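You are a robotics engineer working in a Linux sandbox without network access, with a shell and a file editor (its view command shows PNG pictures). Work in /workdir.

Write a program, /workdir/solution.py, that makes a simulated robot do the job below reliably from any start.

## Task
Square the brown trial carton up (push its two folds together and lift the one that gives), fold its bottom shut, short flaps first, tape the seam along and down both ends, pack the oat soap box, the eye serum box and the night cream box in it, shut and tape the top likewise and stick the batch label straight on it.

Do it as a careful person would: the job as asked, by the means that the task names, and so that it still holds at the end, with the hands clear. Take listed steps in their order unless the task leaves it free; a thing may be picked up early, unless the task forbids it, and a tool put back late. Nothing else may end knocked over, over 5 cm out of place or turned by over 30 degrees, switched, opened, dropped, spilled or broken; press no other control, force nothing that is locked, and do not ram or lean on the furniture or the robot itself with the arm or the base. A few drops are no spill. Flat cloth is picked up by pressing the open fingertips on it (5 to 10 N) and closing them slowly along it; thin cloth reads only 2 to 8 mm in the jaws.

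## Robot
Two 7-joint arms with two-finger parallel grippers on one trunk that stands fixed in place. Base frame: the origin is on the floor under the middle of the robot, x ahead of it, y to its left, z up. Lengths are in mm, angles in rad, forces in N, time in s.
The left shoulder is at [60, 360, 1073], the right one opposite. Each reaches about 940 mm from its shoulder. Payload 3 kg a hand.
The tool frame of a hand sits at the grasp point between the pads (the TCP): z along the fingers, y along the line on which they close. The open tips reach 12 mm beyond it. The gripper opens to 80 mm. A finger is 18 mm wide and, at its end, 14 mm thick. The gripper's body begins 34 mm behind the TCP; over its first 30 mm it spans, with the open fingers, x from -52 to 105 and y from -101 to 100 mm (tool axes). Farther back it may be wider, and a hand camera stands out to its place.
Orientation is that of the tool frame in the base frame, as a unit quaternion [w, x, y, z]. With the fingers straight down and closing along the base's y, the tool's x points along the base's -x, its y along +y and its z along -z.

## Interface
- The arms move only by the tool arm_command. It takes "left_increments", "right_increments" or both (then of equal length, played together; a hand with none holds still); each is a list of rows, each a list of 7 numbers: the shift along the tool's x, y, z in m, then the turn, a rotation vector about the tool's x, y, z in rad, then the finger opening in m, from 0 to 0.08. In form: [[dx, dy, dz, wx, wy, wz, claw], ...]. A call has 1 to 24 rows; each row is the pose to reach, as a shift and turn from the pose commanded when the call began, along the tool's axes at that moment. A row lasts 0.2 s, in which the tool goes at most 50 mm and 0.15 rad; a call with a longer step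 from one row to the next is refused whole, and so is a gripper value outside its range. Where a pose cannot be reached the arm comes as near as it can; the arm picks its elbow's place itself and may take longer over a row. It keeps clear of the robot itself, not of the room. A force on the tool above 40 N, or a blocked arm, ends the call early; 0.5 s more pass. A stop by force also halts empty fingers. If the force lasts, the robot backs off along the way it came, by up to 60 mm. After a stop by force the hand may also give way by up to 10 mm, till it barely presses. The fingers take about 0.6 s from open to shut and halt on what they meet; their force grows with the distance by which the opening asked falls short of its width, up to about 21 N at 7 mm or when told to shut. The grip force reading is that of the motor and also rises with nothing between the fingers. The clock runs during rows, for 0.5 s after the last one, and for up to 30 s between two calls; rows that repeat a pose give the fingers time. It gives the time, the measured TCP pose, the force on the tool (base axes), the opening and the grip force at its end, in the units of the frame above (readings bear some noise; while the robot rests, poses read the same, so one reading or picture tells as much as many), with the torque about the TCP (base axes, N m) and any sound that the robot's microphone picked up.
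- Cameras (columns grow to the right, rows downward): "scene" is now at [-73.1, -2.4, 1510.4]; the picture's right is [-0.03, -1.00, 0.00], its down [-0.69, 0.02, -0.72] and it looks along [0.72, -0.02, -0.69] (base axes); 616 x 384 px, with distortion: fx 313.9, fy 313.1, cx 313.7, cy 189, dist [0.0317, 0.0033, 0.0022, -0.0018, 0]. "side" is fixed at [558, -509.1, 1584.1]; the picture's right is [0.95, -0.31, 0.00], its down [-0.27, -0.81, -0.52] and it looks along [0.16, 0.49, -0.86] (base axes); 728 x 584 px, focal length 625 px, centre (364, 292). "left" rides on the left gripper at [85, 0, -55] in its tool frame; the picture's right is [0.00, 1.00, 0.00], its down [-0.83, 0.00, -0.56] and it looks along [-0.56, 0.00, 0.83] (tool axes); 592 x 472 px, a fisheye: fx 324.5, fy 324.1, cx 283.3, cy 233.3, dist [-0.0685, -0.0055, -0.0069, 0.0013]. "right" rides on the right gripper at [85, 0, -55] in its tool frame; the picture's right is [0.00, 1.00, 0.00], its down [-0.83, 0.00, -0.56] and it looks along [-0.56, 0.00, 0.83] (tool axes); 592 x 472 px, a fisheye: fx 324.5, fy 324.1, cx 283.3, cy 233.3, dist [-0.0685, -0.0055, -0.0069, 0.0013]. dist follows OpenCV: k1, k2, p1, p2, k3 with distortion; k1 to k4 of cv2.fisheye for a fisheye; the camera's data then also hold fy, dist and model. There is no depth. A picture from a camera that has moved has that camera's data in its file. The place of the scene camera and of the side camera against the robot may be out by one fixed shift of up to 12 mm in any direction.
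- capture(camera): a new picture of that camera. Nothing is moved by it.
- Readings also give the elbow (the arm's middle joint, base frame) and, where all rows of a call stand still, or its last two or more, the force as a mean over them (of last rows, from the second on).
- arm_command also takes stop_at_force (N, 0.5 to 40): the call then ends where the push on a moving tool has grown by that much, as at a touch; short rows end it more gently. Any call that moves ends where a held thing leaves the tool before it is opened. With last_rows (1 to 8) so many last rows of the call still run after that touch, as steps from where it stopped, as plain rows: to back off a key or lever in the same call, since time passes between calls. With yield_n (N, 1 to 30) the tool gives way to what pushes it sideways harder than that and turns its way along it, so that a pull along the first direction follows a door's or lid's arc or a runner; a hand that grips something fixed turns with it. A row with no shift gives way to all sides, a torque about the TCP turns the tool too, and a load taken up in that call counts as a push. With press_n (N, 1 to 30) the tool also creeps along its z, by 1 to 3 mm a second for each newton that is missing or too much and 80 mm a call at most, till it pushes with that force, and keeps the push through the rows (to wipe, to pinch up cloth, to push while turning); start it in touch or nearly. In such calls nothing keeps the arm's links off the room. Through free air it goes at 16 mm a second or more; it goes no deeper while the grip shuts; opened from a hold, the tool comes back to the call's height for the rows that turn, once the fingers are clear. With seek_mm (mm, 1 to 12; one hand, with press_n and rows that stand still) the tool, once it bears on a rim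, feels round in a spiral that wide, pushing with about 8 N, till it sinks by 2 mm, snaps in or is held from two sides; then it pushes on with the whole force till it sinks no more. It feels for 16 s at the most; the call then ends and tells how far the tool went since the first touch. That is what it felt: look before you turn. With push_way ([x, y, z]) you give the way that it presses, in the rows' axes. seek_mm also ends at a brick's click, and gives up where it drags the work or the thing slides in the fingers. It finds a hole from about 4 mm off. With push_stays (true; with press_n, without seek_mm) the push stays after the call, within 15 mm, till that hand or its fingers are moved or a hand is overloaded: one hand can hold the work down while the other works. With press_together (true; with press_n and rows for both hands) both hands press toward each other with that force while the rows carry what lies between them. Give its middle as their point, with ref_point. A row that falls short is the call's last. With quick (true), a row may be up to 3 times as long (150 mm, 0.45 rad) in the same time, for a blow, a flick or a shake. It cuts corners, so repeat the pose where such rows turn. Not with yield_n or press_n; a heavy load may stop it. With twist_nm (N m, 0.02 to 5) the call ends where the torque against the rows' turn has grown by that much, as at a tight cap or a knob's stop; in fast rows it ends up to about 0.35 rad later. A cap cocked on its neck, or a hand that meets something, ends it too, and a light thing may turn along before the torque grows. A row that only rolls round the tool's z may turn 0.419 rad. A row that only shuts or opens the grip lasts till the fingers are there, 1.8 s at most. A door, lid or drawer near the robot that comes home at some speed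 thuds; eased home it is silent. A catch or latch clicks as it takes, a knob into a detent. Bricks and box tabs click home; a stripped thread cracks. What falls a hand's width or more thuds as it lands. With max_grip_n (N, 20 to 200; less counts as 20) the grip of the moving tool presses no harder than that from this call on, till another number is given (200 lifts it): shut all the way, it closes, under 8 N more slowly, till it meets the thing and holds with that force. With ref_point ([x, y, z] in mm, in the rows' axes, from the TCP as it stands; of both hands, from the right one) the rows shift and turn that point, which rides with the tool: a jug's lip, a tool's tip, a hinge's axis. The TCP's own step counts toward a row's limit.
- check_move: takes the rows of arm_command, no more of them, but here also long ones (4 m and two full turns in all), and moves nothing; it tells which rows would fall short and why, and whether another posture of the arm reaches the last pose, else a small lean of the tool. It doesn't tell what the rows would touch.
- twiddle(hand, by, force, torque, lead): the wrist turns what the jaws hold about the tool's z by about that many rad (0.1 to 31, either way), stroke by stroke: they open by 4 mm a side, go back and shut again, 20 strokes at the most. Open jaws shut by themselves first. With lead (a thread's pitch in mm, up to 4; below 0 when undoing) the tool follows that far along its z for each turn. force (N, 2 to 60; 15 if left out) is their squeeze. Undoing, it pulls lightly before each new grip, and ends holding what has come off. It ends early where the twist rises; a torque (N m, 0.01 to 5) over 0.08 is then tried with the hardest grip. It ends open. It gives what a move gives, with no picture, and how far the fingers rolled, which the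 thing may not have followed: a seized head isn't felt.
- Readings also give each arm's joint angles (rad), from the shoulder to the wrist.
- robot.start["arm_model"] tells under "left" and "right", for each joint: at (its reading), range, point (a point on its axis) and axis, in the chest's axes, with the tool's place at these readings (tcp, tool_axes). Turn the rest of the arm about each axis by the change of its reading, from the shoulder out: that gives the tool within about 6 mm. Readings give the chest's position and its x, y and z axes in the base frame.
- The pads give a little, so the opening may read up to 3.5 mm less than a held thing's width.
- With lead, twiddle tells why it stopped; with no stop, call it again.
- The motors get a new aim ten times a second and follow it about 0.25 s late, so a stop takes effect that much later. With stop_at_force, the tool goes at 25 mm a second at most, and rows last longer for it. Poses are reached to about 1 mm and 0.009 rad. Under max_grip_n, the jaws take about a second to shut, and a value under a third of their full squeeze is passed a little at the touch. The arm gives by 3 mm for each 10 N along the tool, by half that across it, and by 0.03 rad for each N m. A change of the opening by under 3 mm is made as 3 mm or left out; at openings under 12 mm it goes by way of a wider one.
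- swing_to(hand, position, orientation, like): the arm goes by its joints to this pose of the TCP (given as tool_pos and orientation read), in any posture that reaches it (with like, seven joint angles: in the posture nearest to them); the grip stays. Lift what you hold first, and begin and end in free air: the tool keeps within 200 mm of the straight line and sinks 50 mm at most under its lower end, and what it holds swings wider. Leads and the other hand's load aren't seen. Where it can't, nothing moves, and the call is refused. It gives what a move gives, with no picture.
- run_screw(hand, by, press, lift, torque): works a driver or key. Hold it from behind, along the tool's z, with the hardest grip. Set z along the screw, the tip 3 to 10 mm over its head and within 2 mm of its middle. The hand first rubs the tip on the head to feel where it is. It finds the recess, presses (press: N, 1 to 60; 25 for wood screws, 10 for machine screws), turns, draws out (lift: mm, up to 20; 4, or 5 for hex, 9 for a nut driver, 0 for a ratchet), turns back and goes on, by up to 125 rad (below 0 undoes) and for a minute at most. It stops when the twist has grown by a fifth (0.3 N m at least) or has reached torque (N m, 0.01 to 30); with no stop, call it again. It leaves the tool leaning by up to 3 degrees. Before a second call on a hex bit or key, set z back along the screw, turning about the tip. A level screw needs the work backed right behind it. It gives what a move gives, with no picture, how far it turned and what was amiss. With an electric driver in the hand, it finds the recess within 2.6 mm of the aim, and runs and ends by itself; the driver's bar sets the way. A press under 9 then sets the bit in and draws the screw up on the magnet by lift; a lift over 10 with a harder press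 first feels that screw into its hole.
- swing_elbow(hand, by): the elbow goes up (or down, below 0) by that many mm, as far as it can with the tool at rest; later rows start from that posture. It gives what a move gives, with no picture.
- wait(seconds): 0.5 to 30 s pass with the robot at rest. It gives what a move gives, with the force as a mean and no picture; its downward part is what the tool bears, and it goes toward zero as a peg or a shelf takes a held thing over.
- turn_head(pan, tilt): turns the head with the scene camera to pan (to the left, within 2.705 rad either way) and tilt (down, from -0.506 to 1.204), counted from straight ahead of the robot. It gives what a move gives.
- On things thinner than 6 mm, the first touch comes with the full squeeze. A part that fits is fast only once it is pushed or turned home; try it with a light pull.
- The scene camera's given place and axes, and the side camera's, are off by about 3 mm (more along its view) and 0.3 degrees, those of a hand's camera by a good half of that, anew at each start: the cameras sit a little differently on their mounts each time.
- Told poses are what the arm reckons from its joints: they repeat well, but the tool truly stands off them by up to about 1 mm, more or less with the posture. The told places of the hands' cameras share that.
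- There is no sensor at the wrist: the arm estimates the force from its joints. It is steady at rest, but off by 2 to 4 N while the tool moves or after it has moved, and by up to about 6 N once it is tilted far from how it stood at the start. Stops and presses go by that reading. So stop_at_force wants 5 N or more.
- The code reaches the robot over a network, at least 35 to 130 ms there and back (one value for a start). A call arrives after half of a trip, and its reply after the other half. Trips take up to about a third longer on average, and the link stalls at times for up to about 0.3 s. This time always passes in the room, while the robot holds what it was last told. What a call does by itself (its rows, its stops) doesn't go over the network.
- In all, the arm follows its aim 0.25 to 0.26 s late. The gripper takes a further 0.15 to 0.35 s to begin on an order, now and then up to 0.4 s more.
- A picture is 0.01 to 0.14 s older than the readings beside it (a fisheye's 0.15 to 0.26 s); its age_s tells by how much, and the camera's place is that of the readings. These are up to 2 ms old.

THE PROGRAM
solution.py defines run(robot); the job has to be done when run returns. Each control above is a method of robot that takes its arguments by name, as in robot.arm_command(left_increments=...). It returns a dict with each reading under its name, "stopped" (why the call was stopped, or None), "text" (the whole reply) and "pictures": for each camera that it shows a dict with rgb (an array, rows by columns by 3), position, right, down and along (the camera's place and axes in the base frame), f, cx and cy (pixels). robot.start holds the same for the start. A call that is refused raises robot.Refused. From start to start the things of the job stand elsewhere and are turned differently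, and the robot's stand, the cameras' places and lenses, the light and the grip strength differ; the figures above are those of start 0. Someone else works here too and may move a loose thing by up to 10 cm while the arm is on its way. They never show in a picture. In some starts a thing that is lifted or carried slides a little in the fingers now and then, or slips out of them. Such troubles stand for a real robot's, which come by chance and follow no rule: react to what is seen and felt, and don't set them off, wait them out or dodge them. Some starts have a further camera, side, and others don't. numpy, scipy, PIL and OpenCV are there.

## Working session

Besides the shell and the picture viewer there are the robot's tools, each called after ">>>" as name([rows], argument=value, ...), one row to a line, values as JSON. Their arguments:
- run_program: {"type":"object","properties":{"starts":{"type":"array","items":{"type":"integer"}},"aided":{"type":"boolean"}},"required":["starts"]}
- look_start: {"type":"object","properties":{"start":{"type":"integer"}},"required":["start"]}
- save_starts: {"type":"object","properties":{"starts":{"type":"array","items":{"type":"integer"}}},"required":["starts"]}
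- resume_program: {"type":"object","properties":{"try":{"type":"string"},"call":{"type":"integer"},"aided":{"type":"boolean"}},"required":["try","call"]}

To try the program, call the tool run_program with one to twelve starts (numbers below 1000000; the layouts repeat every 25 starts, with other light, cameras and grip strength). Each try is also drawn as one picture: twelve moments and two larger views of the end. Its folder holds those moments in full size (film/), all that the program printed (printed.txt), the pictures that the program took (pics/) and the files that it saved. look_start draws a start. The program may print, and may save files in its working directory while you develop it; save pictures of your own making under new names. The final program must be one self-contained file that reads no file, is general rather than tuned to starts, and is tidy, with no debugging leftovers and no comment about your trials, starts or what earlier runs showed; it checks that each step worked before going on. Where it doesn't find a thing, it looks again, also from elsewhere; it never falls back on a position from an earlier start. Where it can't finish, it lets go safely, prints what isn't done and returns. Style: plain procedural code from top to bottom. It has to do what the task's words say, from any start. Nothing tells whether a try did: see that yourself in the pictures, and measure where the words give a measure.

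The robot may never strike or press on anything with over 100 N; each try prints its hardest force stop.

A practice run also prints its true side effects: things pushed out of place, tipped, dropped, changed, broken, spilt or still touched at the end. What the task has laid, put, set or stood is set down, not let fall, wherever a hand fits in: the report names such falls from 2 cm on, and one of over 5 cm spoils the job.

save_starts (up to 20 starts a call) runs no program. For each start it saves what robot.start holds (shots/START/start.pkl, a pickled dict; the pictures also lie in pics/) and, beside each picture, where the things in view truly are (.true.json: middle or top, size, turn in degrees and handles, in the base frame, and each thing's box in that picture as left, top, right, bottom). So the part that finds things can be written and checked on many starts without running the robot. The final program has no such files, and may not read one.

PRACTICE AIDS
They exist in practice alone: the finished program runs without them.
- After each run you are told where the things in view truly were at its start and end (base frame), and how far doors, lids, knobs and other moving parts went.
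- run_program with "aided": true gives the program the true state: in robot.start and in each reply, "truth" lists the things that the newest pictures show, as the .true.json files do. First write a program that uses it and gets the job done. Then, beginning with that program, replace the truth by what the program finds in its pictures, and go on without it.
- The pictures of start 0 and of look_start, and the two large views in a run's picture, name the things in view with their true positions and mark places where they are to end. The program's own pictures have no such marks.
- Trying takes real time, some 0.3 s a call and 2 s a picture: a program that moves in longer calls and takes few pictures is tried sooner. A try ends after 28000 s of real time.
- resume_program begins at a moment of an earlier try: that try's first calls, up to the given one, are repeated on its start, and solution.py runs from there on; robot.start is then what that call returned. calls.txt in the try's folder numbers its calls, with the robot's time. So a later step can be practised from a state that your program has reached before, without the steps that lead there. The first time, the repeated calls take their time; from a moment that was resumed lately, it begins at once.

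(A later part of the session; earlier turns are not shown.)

```bash
cd /workdir/src; cat b_vision.py c_boxes.py
```

```text
# ---------------------------------------------------------------- seeing

def project(picture, points):
    """Pixel places (column, row) of points, and whether they lie in the picture."""
    d = points - picture["position"]
    x, y, z = d @ picture["right"], d @ picture["down"], d @ picture["along"]
    k = picture.get("dist", np.zeros(5))
    if picture.get("model") == "fisheye":
        r = np.maximum(np.hypot(x, y), 1e-9)
        a = np.minimum(np.arctan2(r, z), 1.4)
        scale = a * (1 + k[0] * a**2 + k[1] * a**4 + k[2] * a**6 + k[3] * a**8) / r
        u, v = x * scale, y * scale
        clear = (a < 0.93) & (v < 0.24)      # inside the lens's circle and above the hand's own fingers
    else:
        x, y = np.clip(x / np.maximum(z, 1e-3), -3, 3), np.clip(y / np.maximum(z, 1e-3), -3, 3)
        r2 = x * x + y * y
        scale = 1 + k[0] * r2 + k[1] * r2**2 + k[4] * r2**3
        u = x * scale + 2 * k[2] * x * y + k[3] * (r2 + 2 * x * x)
        v = y * scale + k[2] * (r2 + 2 * y * y) + 2 * k[3] * x * y
        clear = z > 0
    column, row = picture["f"] * u + picture["cx"], picture.get("fy", picture["f"]) * v + picture["cy"]
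    rows, columns = picture["rgb"].shape[:2]
    return column, row, clear & (column >= 1) & (column < columns - 2) & (row >= 1) & (row < rows - 2)


def colours_at(picture, points):
    column, row, seen = project(picture, points)
    return cv2.remap(picture["rgb"], column.astype(np.float32), row.astype(np.float32), cv2.INTER_LINEAR), seen


def snapshot(camera):
    """A new picture, with the colour that the grey table has in it."""
    if camera != "scene":
        pause(0.5)
    picture = dict(S["robot"].capture(camera=camera)["pictures"][camera])
    if camera == "right":
        picture["position"] = picture["position"] - S["aim"]["right"][1] @ S["camera error"]
    return with_grey(picture)


def with_grey(picture):
    xs, ys = np.meshgrid(np.arange(610, 900, 4.0), np.arange(-550, 850, 4.0))
    rgb, seen = colours_at(picture, np.dstack([xs, ys, np.full_like(xs, TABLE)]))
    rgb = rgb[seen & (rgb.min(2) > 70)].astype(float)
    tint = 1 - rgb.min(1) / rgb.max(1)
    dull = rgb[tint <= np.percentile(tint, 10) + 0.08] if len(rgb) > 200 else np.full((1, 3), 150.0)
    picture["grey"] = np.median(dull, axis=0)
    return picture


def chart(picture, origin, across, along, size, grain):
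    """The picture redrawn on a plane round origin: columns run across, rows along, grain mm to a cell."""
    us, vs = [np.arange(-half, half + grain / 2, grain) for half in size]
    points = origin + us[None, :, None] * across + vs[:, None, None] * along
    rgb, seen = colours_at(picture, points)
    rgb = (cv2.GaussianBlur(rgb.astype(np.float32), (0, 0), 0.8) + 4) / (picture["grey"] + 4)
    return {"eye": vec(*picture["position"]), "points": points, "seen": seen, "grain": grain, "across": across,
            "along": along, "light": rgb.mean(2), "red": np.log(rgb[..., 0] / rgb[..., 1]),
            "yellow": np.log(rgb[..., 1] / rgb[..., 2])}


def from_above(picture, middle, size, grain, z=TABLE):
    """A chart of the level plane z, round the place where middle shows against that plane."""
    eye = vec(*picture["position"])
    return chart(picture, eye + (middle - eye) * (z - eye[2]) / (middle[2] - eye[2]), X, Y, size, grain)


def tinted(view, colour):
    red, yellow, lit = view["red"], view["yellow"], view["seen"] & (view["light"] > 0.16)
    return lit & {"brown": (red * 0.5 + yellow * 0.87 > 0.22) & (yellow > 0.15) & (red > 0.05),
                  "orange": (red > 0.2) & (red - 0.5 * yellow > 0.1) & (yellow > 0.08),
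                  "teal": (red < -0.2) & (yellow > 0.3 * red),
                  "purple": (yellow < -0.17) & (red > 0.06),
                  "blue": (yellow < -0.12) & (red < -0.07) & (yellow < 0.45 * red),
                  "pale": (np.hypot(red, yellow) > 0.09) & (view["light"] > 1.05),
                  "grey": np.hypot(red, yellow) < 0.15,
                  "white": (np.hypot(red, yellow) < 0.2) & (view["light"] > 1.2)}[colour]


def patches(view, mask, join=0.0, least=100.0):
    """The parts of a mask, largest first; those less than join apart count as one."""
    mask = cv2.morphologyEx(mask.astype(np.uint8), cv2.MORPH_OPEN, np.ones((2, 2), np.uint8))
    size = 2 * int(join / view["grain"] / 2) + 1
    count, labels = cv2.connectedComponents(
        cv2.dilate(mask, cv2.getStructuringElement(cv2.MORPH_ELLIPSE, (size, size))))
    areas = np.bincount(labels[mask > 0], minlength=count) * view["grain"] ** 2
    return [(labels == k) & (mask > 0) for k in np.argsort(-areas) if k and areas[k] >= least]


def filled(mask):
    """The convex outline of a mask, filled."""
    hull = cv2.convexHull(cv2.findNonZero(mask.astype(np.uint8)))
    return cv2.fillConvexPoly(np.zeros(mask.shape, np.uint8), hull, 1) > 0


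def raised(view, point, z):
    """Where the line of sight through a point of a chart passes the height z."""
    return view["eye"] + (point - view["eye"]) * (z - view["eye"][2]) / (point[2] - view["eye"][2])


def shadow(view, parts):
    """The cells of a chart that convex parts, each given by its corners, would hide."""
    eye, corner = view["eye"], view["points"][0, 0]
    normal = np.cross(view["across"], view["along"])
    image = np.zeros(view["seen"].shape, np.uint8)
    for part in parts:
        d = part - eye
        d = eye - corner + d * ((corner - eye) @ normal / (d @ normal))[:, None]
        cells = np.clip(np.column_stack([d @ view["across"], d @ view["along"]]) / view["grain"], -9000, 9000)
        cv2.fillConvexPoly(image, cv2.convexHull(np.round(cells * 16).astype(np.int32)), 255, cv2.LINE_AA, 4)
    return cv2.erode(image, np.ones((3, 3), np.uint8)) / np.float32(510) + image / np.float32(510)


def fit(view, mask, trusted, shape, guess, blurs=(12, 5, 2)):
    """The numbers for which shape(*numbers) best covers a mask, and the share of the two that then agrees."""
    numbers, target = vec(*guess), mask.astype(np.float32)
    for blur in blurs:
        def misfit(values):
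            return cv2.GaussianBlur((shadow(view, shape(*values)) - target) * trusted, (0, 0),
                                    blur / view["grain"])[::2, ::2].ravel()
        for _ in range(8):
            now = misfit(numbers)
            slopes = np.column_stack([(misfit(numbers + d) - now) / 0.7 for d in 0.7 * np.eye(len(numbers))])
            change = -np.linalg.solve(slopes.T @ slopes + 1e-3 * np.eye(len(numbers)), slopes.T @ now)
            numbers += change / max(1.0, np.abs(change).max() / (2 * blur))
            if np.abs(change).max() < 0.04 * blur:
                break
    drawn = shadow(view, shape(*numbers)) > 0.5
    return numbers, (drawn & mask & trusted).sum() / max(1, ((drawn | mask) & trusted).sum())


def block(x, y, yaw, size, bottom=TABLE):
    """The corners of an upright block."""
    return np.array([vec(x, y, bottom + c * size[2]) + heading(yaw) * a * size[0] + heading(yaw + 90) * b * size[1]
                     for a in (-0.5, 0.5) for b in (-0.5, 0.5) for c in (0, 1)])


def over_table(view, margin=8.0):
    points = view["points"]
    return view["seen"] & (points[..., 0] > S["front"] + margin) & (points[..., 1] > S["edge"] + margin)


def look_down(hand, p, height, way=180.0):
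    """A picture of the hand's camera from above p, or from as near to there as the arm reaches."""
    travel(hand, drawn_in(hand, (level(p, height), facing(way))), height)
    return snapshot(hand)


def overview(picture):
    return chart(picture, vec(760, 150, TABLE), X, Y, (300, 800), 3.0)


def table_edges(picture):
    """The x of the table's front edge and the y of its right edge."""
    view = overview(picture)
    bare = tinted(view, "grey") & (view["light"] > 0.6)
    xs, ys = view["points"][0, :, 0], view["points"][:, 0, 1]
    rise = np.cumsum(bare[(ys > -330) & (ys < 620)].mean(0)[::-1] - 0.22)[::-1]
    front = xs[np.argmax(rise)]
    rise = np.cumsum(bare[ys < 0][:, (xs > front + 20) & (xs < front + 300)].mean(1)[::-1] - 0.4)[::-1]
    return front, ys[np.argmax(rise)]


def spot_box(picture, name):
    """Roughly where a box lies, from a picture of the whole table; None if it does not show."""
    colour, size = BOXES[name]
    view = overview(picture)
    mask = tinted(view, colour) & over_table(view, -10) & (view["points"][..., 0] < 990)
    found = [raised(view, view["points"][part].mean(0), TABLE + 0.8 * size[2]) for part in patches(view, mask, 30, 400)]
    found = [p for p in found if p[1] < S["edge"] + 750]
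    return found[0] if found else None


def locate_box(picture, name, near):
    """A box as (middle of its foot, azimuth of its length, size as it lies); None if it does not show in full."""
    colour, (length, width, height) = BOXES[name]
    view = from_above(picture, level(near, TABLE + height), (200, 200), 1.25)
    found = patches(view, tinted(view, colour) & over_table(view, -30), 36, 300)
    if not found:
        return None
    parts = cv2.connectedComponents((found[0] | tinted(view, "pale")).astype(np.uint8))[1]
    mask = filled(np.isin(parts, parts[found[0]]))
    middle = raised(view, view["points"][mask].mean(0), TABLE + height / 2)
    (_, _), (a, b), slant = cv2.minAreaRect(cv2.findNonZero(mask.astype(np.uint8)))
    tries = []
    for size, doubt in (((length, width, height), 0.0), ((length, height, width), 0.03)):
        for more in (0, 45, 90, 135) if length == width else (90 * (a < b),):
            (x, y, yaw), share = fit(view, mask, view["seen"], lambda x, y, yaw: [block(x, y, yaw, size)],
                                     (*middle[:2], slant + more), (5, 2))
            if view["seen"][shadow(view, [block(x, y, yaw, size)]) > 0.5].mean() > 0.9:
                tries.append((share - doubt, (vec(x, y, TABLE), yaw, size)))
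        if tries and max(share for share, _ in tries) > 0.9:
            break
    share, box = max(tries, key=lambda result: result[0], default=(0, None))
    return box if share > 0.8 else None


def carton_mask(view, near, within):
    """The brown patch that is the carton, with its holes and slits closed."""
    around = np.linalg.norm(view["points"][..., :2] - near[:2], axis=2) < within
    brown = (tinted(view, "brown") & over_table(view) & around).astype(np.uint8)
    size = 2 * int(4 / view["grain"]) + 1
    brown = cv2.morphologyEx(brown, cv2.MORPH_CLOSE, np.ones((size, size), np.uint8))
    found = patches(view, brown, 0, 8000)
    if not found:
        return None
    outline = cv2.findContours(found[0].astype(np.uint8), cv2.RETR_EXTERNAL, cv2.CHAIN_APPROX_SIMPLE)[0]
    return cv2.drawContours(np.zeros(brown.shape, np.uint8), outline, -1, 1, -1) > 0


def locate_flat(picture):
    """The middle of the flat carton and the azimuth from its right fold to its left; None if it does not show."""
    view = overview(picture)
    mask = carton_mask(view, vec(720, S["edge"] + 550), 520)
    if mask is None:
        return None
    middle = view["points"][mask].mean(0)
    slant = wrap(cv2.minAreaRect(cv2.findNonZero(mask.astype(np.uint8)))[2], 90) + 90
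    view = chart(picture, middle, X, Y, (230, 260), 2.0)
    mask = carton_mask(view, middle, 260)
    if mask is None:
        return None
    size = (FLAT, WALL + 2 * FLAP - 1, 8)
    (x, y, yaw), share = fit(view, mask, over_table(view), lambda x, y, yaw: [block(x, y, yaw, size)],
                             (*middle[:2], slant))
    return (vec(x, y, TABLE), yaw) if share > 0.9 else None


def look_from(hand, eye, way=0.0, tilt=-21.0):
    """A picture taken with the hand's camera at eye; by default it looks straight down."""
    r = facing(way, tilt)
    pose = drawn_in(hand, (eye - r @ vec(85, 0, -55), r))
    travel(hand, pose, max(pose[0][2] - 60, S["clear"]))
    return snapshot(hand)


def fit_carton(picture, corners, guess):
    """Fits the outline of corners(x, y, ...) to that of the carton against the bare table, as fit() does."""
    view = chart(picture, vec(720, guess[1], TABLE), X, Y, (180, 380), 1.6)
    trusted = over_table(view, 14) & (view["points"][..., 0] < 872) & (view["points"][..., 1] > S["edge"] + 115)
    found = patches(view, tinted(view, "brown") & trusted, 8, 8000)
    if not found:
        return guess, 0.0
    mask = filled(found[0])
    middle = raised(view, view["points"][mask].mean(0), corners(*guess)[:, 2].max() - 20)
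    start = guess[:2] if np.linalg.norm(middle[:2] - guess[:2]) < 45 else middle[:2]
    numbers, share = fit(view, mask, trusted, lambda *values: [corners(*values)], (*start, *guess[2:]), (24, 10, 4, 2))
    print("    fit", numbers, round(share, 3))  #DEV
    return numbers, share


def lying_tube(x, y, yaw, angle):
    """The corners of the open carton on its side, its end walls at an angle to the table."""
    lean = (WIDTH * cos(angle) / 2) * heading(yaw)
    bottom = block(x, y, yaw, (LENGTH + CARD - 1, WALL + 2 * FLAP - 4, 0))
    return np.vstack([bottom + lean, bottom - lean + UP * (WIDTH * sin(angle) + CARD)])


def lying_carton(x, y, yaw):
    """The corners of the carton on its side, with its bottom shut and its open top toward the robot."""
    return block(*(vec(x, y, 0) + (FLAP - CARD) / 2 * heading(yaw + 90))[:2], yaw,
                 (LENGTH + CARD, WALL + FLAP + 1, WIDTH + CARD))


def standing_carton(x, y, yaw, hinge, long, short):
    """The corners of the carton on one end, with the long and short flaps at its other end bent in by these angles."""
    return np.vstack([block(x, y, yaw, (LENGTH + CARD, WIDTH + CARD, hinge - TABLE)),
                      block(x, y, yaw, (LENGTH - 1, WIDTH + CARD - 2 * FLAP * sin(long), 0), hinge + FLAP * cos(long)),
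                      block(x, y, yaw, (LENGTH + CARD - 2 * FLAP * sin(short), WIDTH - 5, 0), hinge - 4 + FLAP * cos(short))])


def tape_shows(picture, middle, across, along, reach):
    """Whether a band on both sides of a line is redder than the card beside it, up to reach from the middle."""
    view = chart(picture, middle, across, along, (56, reach), 2.0)
    beside = np.median(np.hstack([view["red"][:, :9], view["red"][:, -9:]]), axis=1)
    bands = np.minimum(view["red"][:, 21:24].mean(1), view["red"][:, 33:36].mean(1))
    print(f"    tape seen {view['seen'].mean():.2f} min {(bands - beside).min():.2f} med {np.median(bands - beside):.2f}")  #DEV
    return np.mean(bands - beside > 0.05) > 0.92


def blue_parts(x, y, yaw):
    """The corners of the tape gun's handle and hub; (x, y) is where the hand takes the handle."""
    hub = vec(x, y, TABLE + 55) + 88 * heading(yaw) + 25.5 * heading(yaw + 90)
    return [block(*(vec(x, y, 0) - 37 * heading(yaw))[:2], yaw, (127, 21, 30), TABLE + 16),
            np.array([hub + 36 * heading(way) for way in range(0, 360, 20)])]


def locate_gun(picture):
    """Where the tape gun's handle is to be taken, and its azimuth toward the roll; None if it does not show."""
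    view = chart(picture, vec(750, S["edge"] + 900, TABLE + 50), X, Y, (260, 380), 1.25)
    mask = tinted(view, "blue")
    parts = [filled(part) for part in patches(view, mask, 4, 1500)[:4]]
    for hub, handle in itertools.permutations(parts, 2):
        p, q = view["points"][hub].mean(0), view["points"][handle].mean(0)
        stretch = [max(size) / min(size) for size in (cv2.minAreaRect(cv2.findNonZero(part.astype(np.uint8)))[1]
                                                      for part in (hub, handle))]
        if stretch[0] < 1.6 < stretch[1] and 100 < np.linalg.norm(p - q) < 160:
            yaw = azimuth(p - q) - 11.5
            (x, y, yaw), share = fit(view, hub | handle, view["seen"], blue_parts,
                                     (*(q + 37 * heading(yaw))[:2], yaw), (5, 2))
            print("    gun", vec(x, y, yaw), round(share, 2), true("blue tape gun"))  #DEV
            if share > 0.6:
                return vec(x, y, TABLE), yaw
    return None


def label_in(view, way):
    """The middle of the label in a level chart and the azimuth of its blue end, which is roughly way; or None."""
    for part in patches(view, tinted(view, "white"), 0, 2000)[:4]:
        outline = cv2.findContours(part.astype(np.uint8), cv2.RETR_EXTERNAL, cv2.CHAIN_APPROX_SIMPLE)[0]
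        solid = cv2.drawContours(np.zeros(part.shape, np.uint8), outline, -1, 1, -1)
        mask = cv2.morphologyEx(solid, cv2.MORPH_OPEN, cv2.getStructuringElement(cv2.MORPH_ELLIPSE, (13, 13))) > 0
        if mask.any():
            _, (a, b), slant = cv2.minAreaRect(cv2.findNonZero(mask.astype(np.uint8)))
            *middle, z = view["points"][filled(mask)].mean(0)
            (x, y, yaw), share = fit(view, filled(mask), view["seen"], lambda x, y, yaw: [block(x, y, yaw, (100, 76, 0), z)],
                                     (*middle, way + wrap(slant + 90 * (a < b) - way, 180)), (4, 2))
            print("    white", vec(x, y, yaw), round(share, 2), true("batch label"))  #DEV
            if share > 0.85:
                return vec(x, y, z) + 7 * heading(yaw), yaw
    return None


def locate_label(picture):
    """The middle of the label on its feeder and the azimuth from its free end inward; None if it does not show."""
    return label_in(chart(picture, vec(700, S["edge"] + 870, FEEDER_TOP), X, Y, (220, 220), 1.0), 0.0)


# ---------------------------------------------------------------- the three boxes

def survey():
    """Finds the table's edges and, roughly, the boxes."""
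    rest(*HANDS)
    S["last"] = S["robot"].turn_head(pan=0.0, tilt=0.8)
    picture = snapshot("scene")
    S["front"], S["edge"] = table_edges(picture)
    need(480 < S["front"] < 680 and S["edge"] < -250, "the table's edges were not found")
    print("   table", S["front"], S["edge"])  #DEV
    for name, (_, size) in BOXES.items():
        near = spot_box(picture, name)
        if near is not None:
            S["boxes"][name] = level(near, TABLE), 0.0, size


def note_box(picture, name, near):
    box = locate_box(picture, name, near)
    if box is not None:
        S["boxes"][name] = box
    print("    box", name, box and (box[0][:2], round(box[1]), box[2][1]), "true", true(name))  #DEV
    return box


def find_box(name):
    """Looks for a box where it was last, then where the head sees it, then all over the table's right part."""
    sweep = [vec(x, S["edge"] + y, TABLE) for y in (120, 300, 480) for x in (660, 820)]
    for near in [S["boxes"].get(name, [None])[0], "head", *sweep]:
        if isinstance(near, str):
            rest("right")
            near = spot_box(snapshot("scene"), name)
        if near is not None and note_box(look_down("right", near, S["clear"]), name, near):
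            return S["boxes"][name]
    raise RuntimeError(f"the {name} was not found")


def other_boxes(name):
    carton = [(*S["carton"], (LENGTH, WIDTH + 100, 178))] if "carton" in S else []
    return [box for other, box in S["boxes"].items() if other != name] + carton


def opening_for(box):
    return min(80.0, box[2][1] + 24)


def clearance(name, pose):
    """The room that the open right hand has at a pose, to the table and to the other boxes."""
    points = hand_points(pose, opening_for(S["boxes"][name]))
    return min(room(points, other_boxes(name)), 2 * (points[:, 2].min() - TABLE))


def grasps(name):
    """Ways to take a box across its width, the handiest first, as (pose, the same pose with the pads upright)."""
    p, yaw, size = S["boxes"][name]
    found = []
    for way, tilt, aside, off in itertools.product(yaw + np.arange(0, 360, 90 if size[0] == size[1] else 180),
                                                   range(-40, 31, 10), range(-18, 19, 6), (0, -0.25, 0.25)):
        at = p + UP * (size[2] - 9 + 0.1 * abs(tilt)) + heading(way) * off * size[0]
        pose = at, turned(heading(way), aside) @ facing(way, tilt)
        if can_take("right", pose) and can_take("right", drawn_back(pose, 110)):
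            spare = clearance(name, pose)
            cost = abs(tilt) / 4 + abs(aside) + 24 * abs(off) + abs(roll_of("right", pose)[0]) / 30
            found += [(cost + 3 * max(0, 12 - spare), pose, (at, facing(way, tilt)))] * int(spare > 2)
    return [(pose, upright) for _, pose, upright in sorted(found, key=lambda entry: entry[0])]


def holds_box(name):
    return abs(gap("right") - S["boxes"][name][2][1] + 1.5) < 4.5


def take_box(name, choose):
    """Picks a box up with the grasp that choose() names. Returns what choose() planned, or None if it failed."""
    box = S["boxes"][name]
    for _ in range(3):
        plan = choose(name)
        if plan is None:
            return None
        travel("right", drawn_back(plan[0], 110), S["clear"], claw=opening_for(box))
        before, box = box, note_box(snapshot("right"), name, box[0])
        if box is None:
            return None
        if np.linalg.norm(box[0] - before[0]) < 15 and abs(wrap(box[1] - before[1], 90)) < 10:
            break
    plan = choose(name)
    if plan is None:
        return None
    travel("right", drawn_back(plan[0], 60), 0, step=20)
    if not feel("right", plan[0][0], 7):
        attempt({"right": [plan[0]]}, claw=box[2][1] - 7)
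        if holds_box(name) and not attempt({"right": [(plan[0][0] + 48 * UP, plan[0][1])]}, step=12):
            if holds_box(name):
                print("    grip", S["last"]["right_gripper_force"])  #DEV
                S["held"]["right"] = name, plan[0]
                return plan
    release_box(name)
    return None


def release_box(name):
    S["held"]["right"] = None
    move("right", claw=opening_for(S["boxes"][name]))
    move("right", drawn_back(S["aim"]["right"], 110)[0], step=25)


def parking(name):
    """A grasp for a box and the pose that sets it down in a row along the table's right edge."""
    p, yaw, size = S["boxes"][name]
    body = lattice(-size[0] / 2, size[0] / 2, -size[1] / 2, size[1] / 2, 0, size[2])
    places = [vec(x, S["edge"] + 62, TABLE) for x in np.arange(S["front"] + 65, 930, 10)]
    places = sorted((place for place in places if room(body + place, other_boxes(name)) > 18),
                    key=lambda place: abs(place[0] - S["front"] - PARKED[name]))
    for pose, (at, upright) in grasps(name):
        way = azimuth(upright[:, 0])
        for place in places:
            for turn in (turned(UP, 180 - way), turned(UP, -way)):
                put = place + turn @ (at - p), turn @ upright
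                if can_take("right", put) and clearance(name, put) > 8:
                    return pose, put, place
    return None


def park_box(name):
    """Moves a box to the row along the table's right edge. Tells whether it lies there."""
    plan = take_box(name, parking)
    if plan:
        _, put, place = plan
        print("    park", name, plan[0][0], "lean", plan[0][1][:, 2] * 57, "->", place)  #DEV
        if not attempt({"right": route("right", (put[0] + 15 * UP, put[1]), put[0][2] + 48)}, step=25):
            attempt({"right": [(put[0] - 2 * UP, put[1])]}, step=5, stop_at_force=6)
            S["boxes"][name] = place, 0.0, S["boxes"][name][2]
        release_box(name)
    p, yaw, size = note_box(snapshot("right"), name, S["boxes"][name][0]) or find_box(name)
    return abs(p[1] - S["edge"] - 62) < 15 and abs(wrap(yaw, 90 if size[0] == size[1] else 180)) < 15


def park_boxes():
    """Sets the boxes aside, so that the carton has room."""
    for name in BOXES:
        find_box(name)
    waiting = sorted(BOXES, key=lambda name: S["boxes"][name][0][1])
    for _ in range(12):
        name = waiting.pop(0)
        if not park_box(name):
            waiting.append(name)
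        if not waiting:
            return rest("right")
    raise RuntimeError("the boxes could not be set aside")
```

```bash
cd /workdir; ls runs/078_start14 runs/078_start14/pics | head -50; cat runs/078_start14/log.txt | cut -c1-220 | tail -60
```

```text
runs/078_start14:
calls.txt
film
film.png
joints.txt
log.txt
pics
printed.txt
solution.py
state.pkl

runs/078_start14/pics:
280_right.json
280_right.png
329_scene.json
329_scene.png
330_side.json
330_side.png
lean 35 along 50
    roller @241 [ 46.3  -0.5 932.6] e [-1.1 -0.5  0.4] F [-0.2 -6.6] M 0.17 T -0.19 g22.0 R [-3.7 17.6] 
    roller @242 [ 45.   -1.3 926.2] e [-2.3 -1.3  3.9] F [1.8 1.3] M -0.31 T -0.42 g22.0 R [-3.2 17.5] 
    roller @243 [ 44.7  -1.4 926.1] e [-2.6 -1.4  5.8] F [2.2 3.3] M -0.49 T -0.50 g22.0 R [-3.  17.2] 
    roller @244 [ 44.   -1.5 925.9] e [-3.4 -1.5  7.6] F [1.5 6.3] M -0.66 T -0.66 g22.0 R [-2.9 17.2] 
    roller @245 [ 43.7  -1.6 925.3] e [-3.7 -1.6  9. ] F [2.3 7.5] M -0.86 T -0.80 g22.0 R [-2.8 17.1] 
    roller @246 [ 43.1  -2.  924.8] e [-4.3 -2.  10.5] F [1.3 8.1] M -0.93 T -0.93 g22.0 R [-2.7 17. ] 
    roller @247 [ 42.4  -2.  922.9] e [-5.  -2.  10.6] F [3.2 8.1] M -1.03 T -1.01 g22.3 R [-2.5 16.8] 
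    roller @248 [ 42.7  -2.  920.9] e [-4.6 -2.  10.6] F [2.8 6.4] M -1.06 T -1.00 g22.6 R [-2.6 17. ] 
    roller @249 [ 42.2  -1.9 919.2] e [-5.2 -1.9 11. ] F [2.6 8. ] M -1.04 T -1.04 g22.9 R [-2.9 17.1] 
    roller @250 [ 41.2  -1.6 916.6] e [-6.2 -1.6 10.3] F [2.5 8.5] M -1.05 T -1.11 g23.2 R [-2.9 17.2] 
    roller @251 [ 41.7  -1.2 914.4] e [-5.7 -1.2 10.1] F [1.9 7.4] M -0.96 T -1.11 g23.6 R [-2.9 17. ] 
    roller @253 [ 43.7  -1.2 913.1] e [-6.7 -1.2  8.8] F [0.7 5.1] M -1.04 T -1.20 g23.9 R [-3.  17.3] 
    roller @254 [ 48.4  -0.2 931.6] e [ 1.  -0.2 -0.7] F [ 2.1 -6.9] M 0.01 T 0.20 g22.0 R [-3.8 17.6] 
lean 25 along 70
    roller @255 [ 67.   -0.2 931.5] e [-0.9 -0.2 -0.1] F [ 1.9 -7.6] M -0.03 T -0.12 g22.0 R [-2.9 16.9] 
    roller @256 [ 66.6  -0.6 926.9] e [-1.3 -0.6  3.3] F [-0.7  0.5] M -0.26 T -0.20 g22.0 R [-3.4 17.5] 
    roller @257 [ 66.7  -0.4 926.9] e [-1.2 -0.4  5.3] F [-0.1  4. ] M -0.31 T -0.20 g22.0 R [-2.7 17.1] 
    roller @258 [ 66.3  -0.5 926.8] e [-1.6 -0.5  7.2] F [0.2 7.3] M -0.41 T -0.28 g22.0 R [-2.6 16.9] 
    roller @259 [ 65.9  -0.4 926.8] e [-2.1 -0.4  9.2] F [ 0.8 10.3] M -0.53 T -0.40 g22.0 R [-2.4 16.7] 
    roller @260 [ 66.1  -0.9 926.5] e [-1.8 -0.9 10.9] F [ 0.9 13.8] M -0.65 T -0.42 g22.0 R [-2.1 16.4] 
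    roller @261 [ 65.9  -0.9 926.3] e [-2.  -0.9 12.7] F [ 1.3 15.3] M -0.70 T -0.54 g22.0 R [-1.8 16.3] 
    roller @262 [ 65.4  -1.7 924.7] e [-2.5 -1.7 13.1] F [ 1.3 17.8] M -0.85 T -0.66 g22.0 R [-1.8 16.1] 
    roller @263 [ 64.5  -2.2 922.4] e [-3.4 -2.2 12.8] F [ 2.8 15.5] M -0.97 T -0.79 g22.6 R [-1.7 16.2] 
    roller @264 [ 63.8  -2.8 919.7] e [-4.1 -2.8 12.2] F [ 3.3 14.3] M -1.02 T -0.87 g23.2 R [-2.1 16.3] 
    roller @265 [ 63.5  -1.9 917.2] e [-4.4 -1.9 11.6] F [ 3.9 13.4] M -1.10 T -0.91 g23.6 R [-2.1 16.2] 
    roller @267 [ 65.5  -1.8 915.8] e [-5.4 -1.8 10.3] F [ 3.6 12.8] M -1.17 T -0.98 g23.9 R [-2.5 16.6] 
    roller @268 [ 69.1   0.3 931.1] e [ 1.1  0.3 -0.5] F [-0.5 -6.5] M 0.21 T 0.15 g22.0 R [-3.6 17.3] 
lean 15 along 90
    roller @269 [ 88.7  -0.1 931.3] e [ 0.  -0.1  0.2] F [ 0.1 -6.5] M 0.02 T -0.10 g22.0 R [-3.2 17.1] 
    roller @270 [ 89.6  -0.7 924.6] e [ 0.9 -0.7  1.5] F [-0.2 -2.3] M 0.09 T -0.01 g22.0 R [-3.2 17.1] 
    roller @271 [ 89.3  -0.3 924.6] e [ 0.6 -0.3  3.5] F [0.3 2.3] M 0.09 T 0.03 g22.0 R [-2.7 16.9] 
    roller @272 [ 89.5  -0.2 924.3] e [ 0.8 -0.2  5.1] F [0.4 6. ] M 0.06 T 0.07 g22.0 R [-2.5 16.8] 
    roller @273 [ 89.4  -0.5 924.2] e [ 0.7 -0.5  7.1] F [0.7 9.2] M 0.06 T 0.09 g22.0 R [-2.3 16.6] 
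    roller @274 [ 89.6  -0.5 924. ] e [ 0.9 -0.5  8.8] F [ 1.1 11.3] M -0.02 T 0.11 g22.0 R [-2.2 16.7] 
    roller @275 [ 89.6  -0.2 923.8] e [ 0.9 -0.2 10.6] F [ 2.1 13.6] M -0.04 T 0.07 g22.0 R [-1.6 16. ] 
    roller @276 [ 89.   -0.8 923.7] e [ 0.3 -0.8 12.5] F [ 2.8 17. ] M 0.00 T 0.07 g22.0 R [-1.4 15.8] 
    roller @277 [ 89.4  -1.  923.5] e [ 0.7 -1.  14.4] F [ 2.6 19.5] M -0.07 T 0.11 g22.0 R [-1.1 15.6] 
    roller @278 [ 89.5  -1.9 923.3] e [ 0.9 -1.9 16.2] F [ 3.3 23.9] M -0.11 T 0.13 g22.0 R [-0.8 15.3] 
    roller @280 [ 89.4  -2.7 923.1] e [-2.3 -2.7 16. ] F [ 1.2 24.2] M -0.45 T -0.23 g22.0 R [-1.5 16.2] 
    roller @281 [ 88.3   0.5 930.8] e [-0.4  0.5 -0.4] F [ 0.2 -7.4] M 0.17 T -0.01 g22.0 R [-3.2 17.2] 
lean 62 along 30
    roller @282 [ 28.5   0.2 934.7] e [1.2 0.2 0.1] F [ 0.7 -6.8] M 0.27 T 0.13 g22.0 R [-3.7 17.3] r
    roller @283 [ 28.1  -0.  925. ] e [ 0.8 -0.   0.4] F [ 0.1 -4.6] M 0.28 T 0.05 g22.0 R [-2.9 17. ] r
        gun in hand [-51.7  15.7 -11.8] [array([ 41.9,  -1.2, -18. ])]
    T  @285 bb=90 bt=1 bw=91 fb=90 ft=1 lb=94 rb=95 rt=-0 rw=89 | C [644.0, 116.0, 856.0] y-142 t90 | inside [691.0, 56.0, 901.0] y-142 tNone
END @285 t=538.8 real=130
```

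View /workdir/runs/078_start14/film.png

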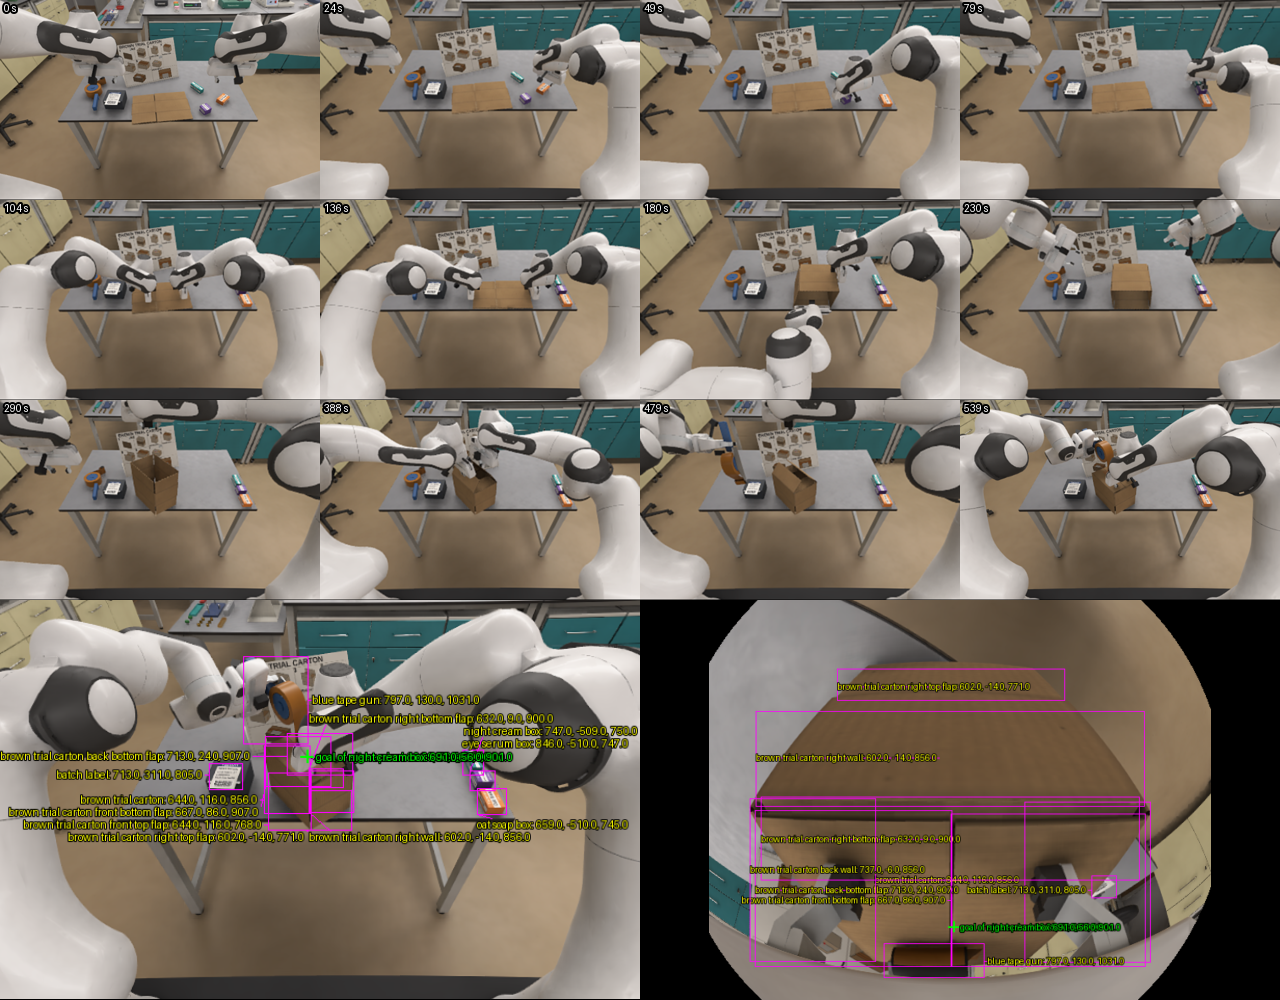

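```bash
cd /workdir; cat runs/078_start14/solution.py | grep -n "^CODE" | cut -c1-1500; python3 -c "
from PIL import Image
a=Image.open('runs/078_start14/pics/330_side.png'); print(a.size)
a.resize((a.width*2,a.height*2),Image.LANCZOS).save('/tmp/a.png')
"; ls runs/078_start14/film
```

```text
1683:CODE = '\ntop=BOTTOM_UP+1.5\ntravel("right", astride(top + 90), top + 150, claw=70)\nfollow({"right": [astride(top + 60), astride(top - 10)]}, step=8)\nfollow({"left": [rolling(40, top + 110, 45, across=120), rolling(25, top + 50, 45)]}, turn=0.1)\nS["sounds"] = []\ndef trial(along, lean, zs):\n    print("lean", lean, "along", along)\n    roll((along, top + 22, lean), step=10)\n    for z in zs:\n        roll((along, top + z, lean), step=4)\n        if "rip" in S["sounds"]: return True\n        if gap("left") > 23.2 or force("left")[2] > 22: break\n    pause(2); roll((along+3, top + z, lean), step=4)\n    if "rip" in S["sounds"]: return True\n    roll((along, top + 22, lean), step=10)\nfor a, l, zs in ((50, 35, range(12, -8, -2)), (70, 25, range(14, -8, -2)), (90, 15, range(14, -8, -2)), (30, 62, range(12, -8, -3))):\n    if trial(a, l, zs): break\ngun_in_hand(); peek()\n'
(728, 584)
00_0s.png
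01_24s.png
02_49s.png
03_79s.png
04_104s.png
05_136s.png
06_180s.png
07_230s.png
08_290s.png
09_388s.png
10_479s.png
11_539s.png
```

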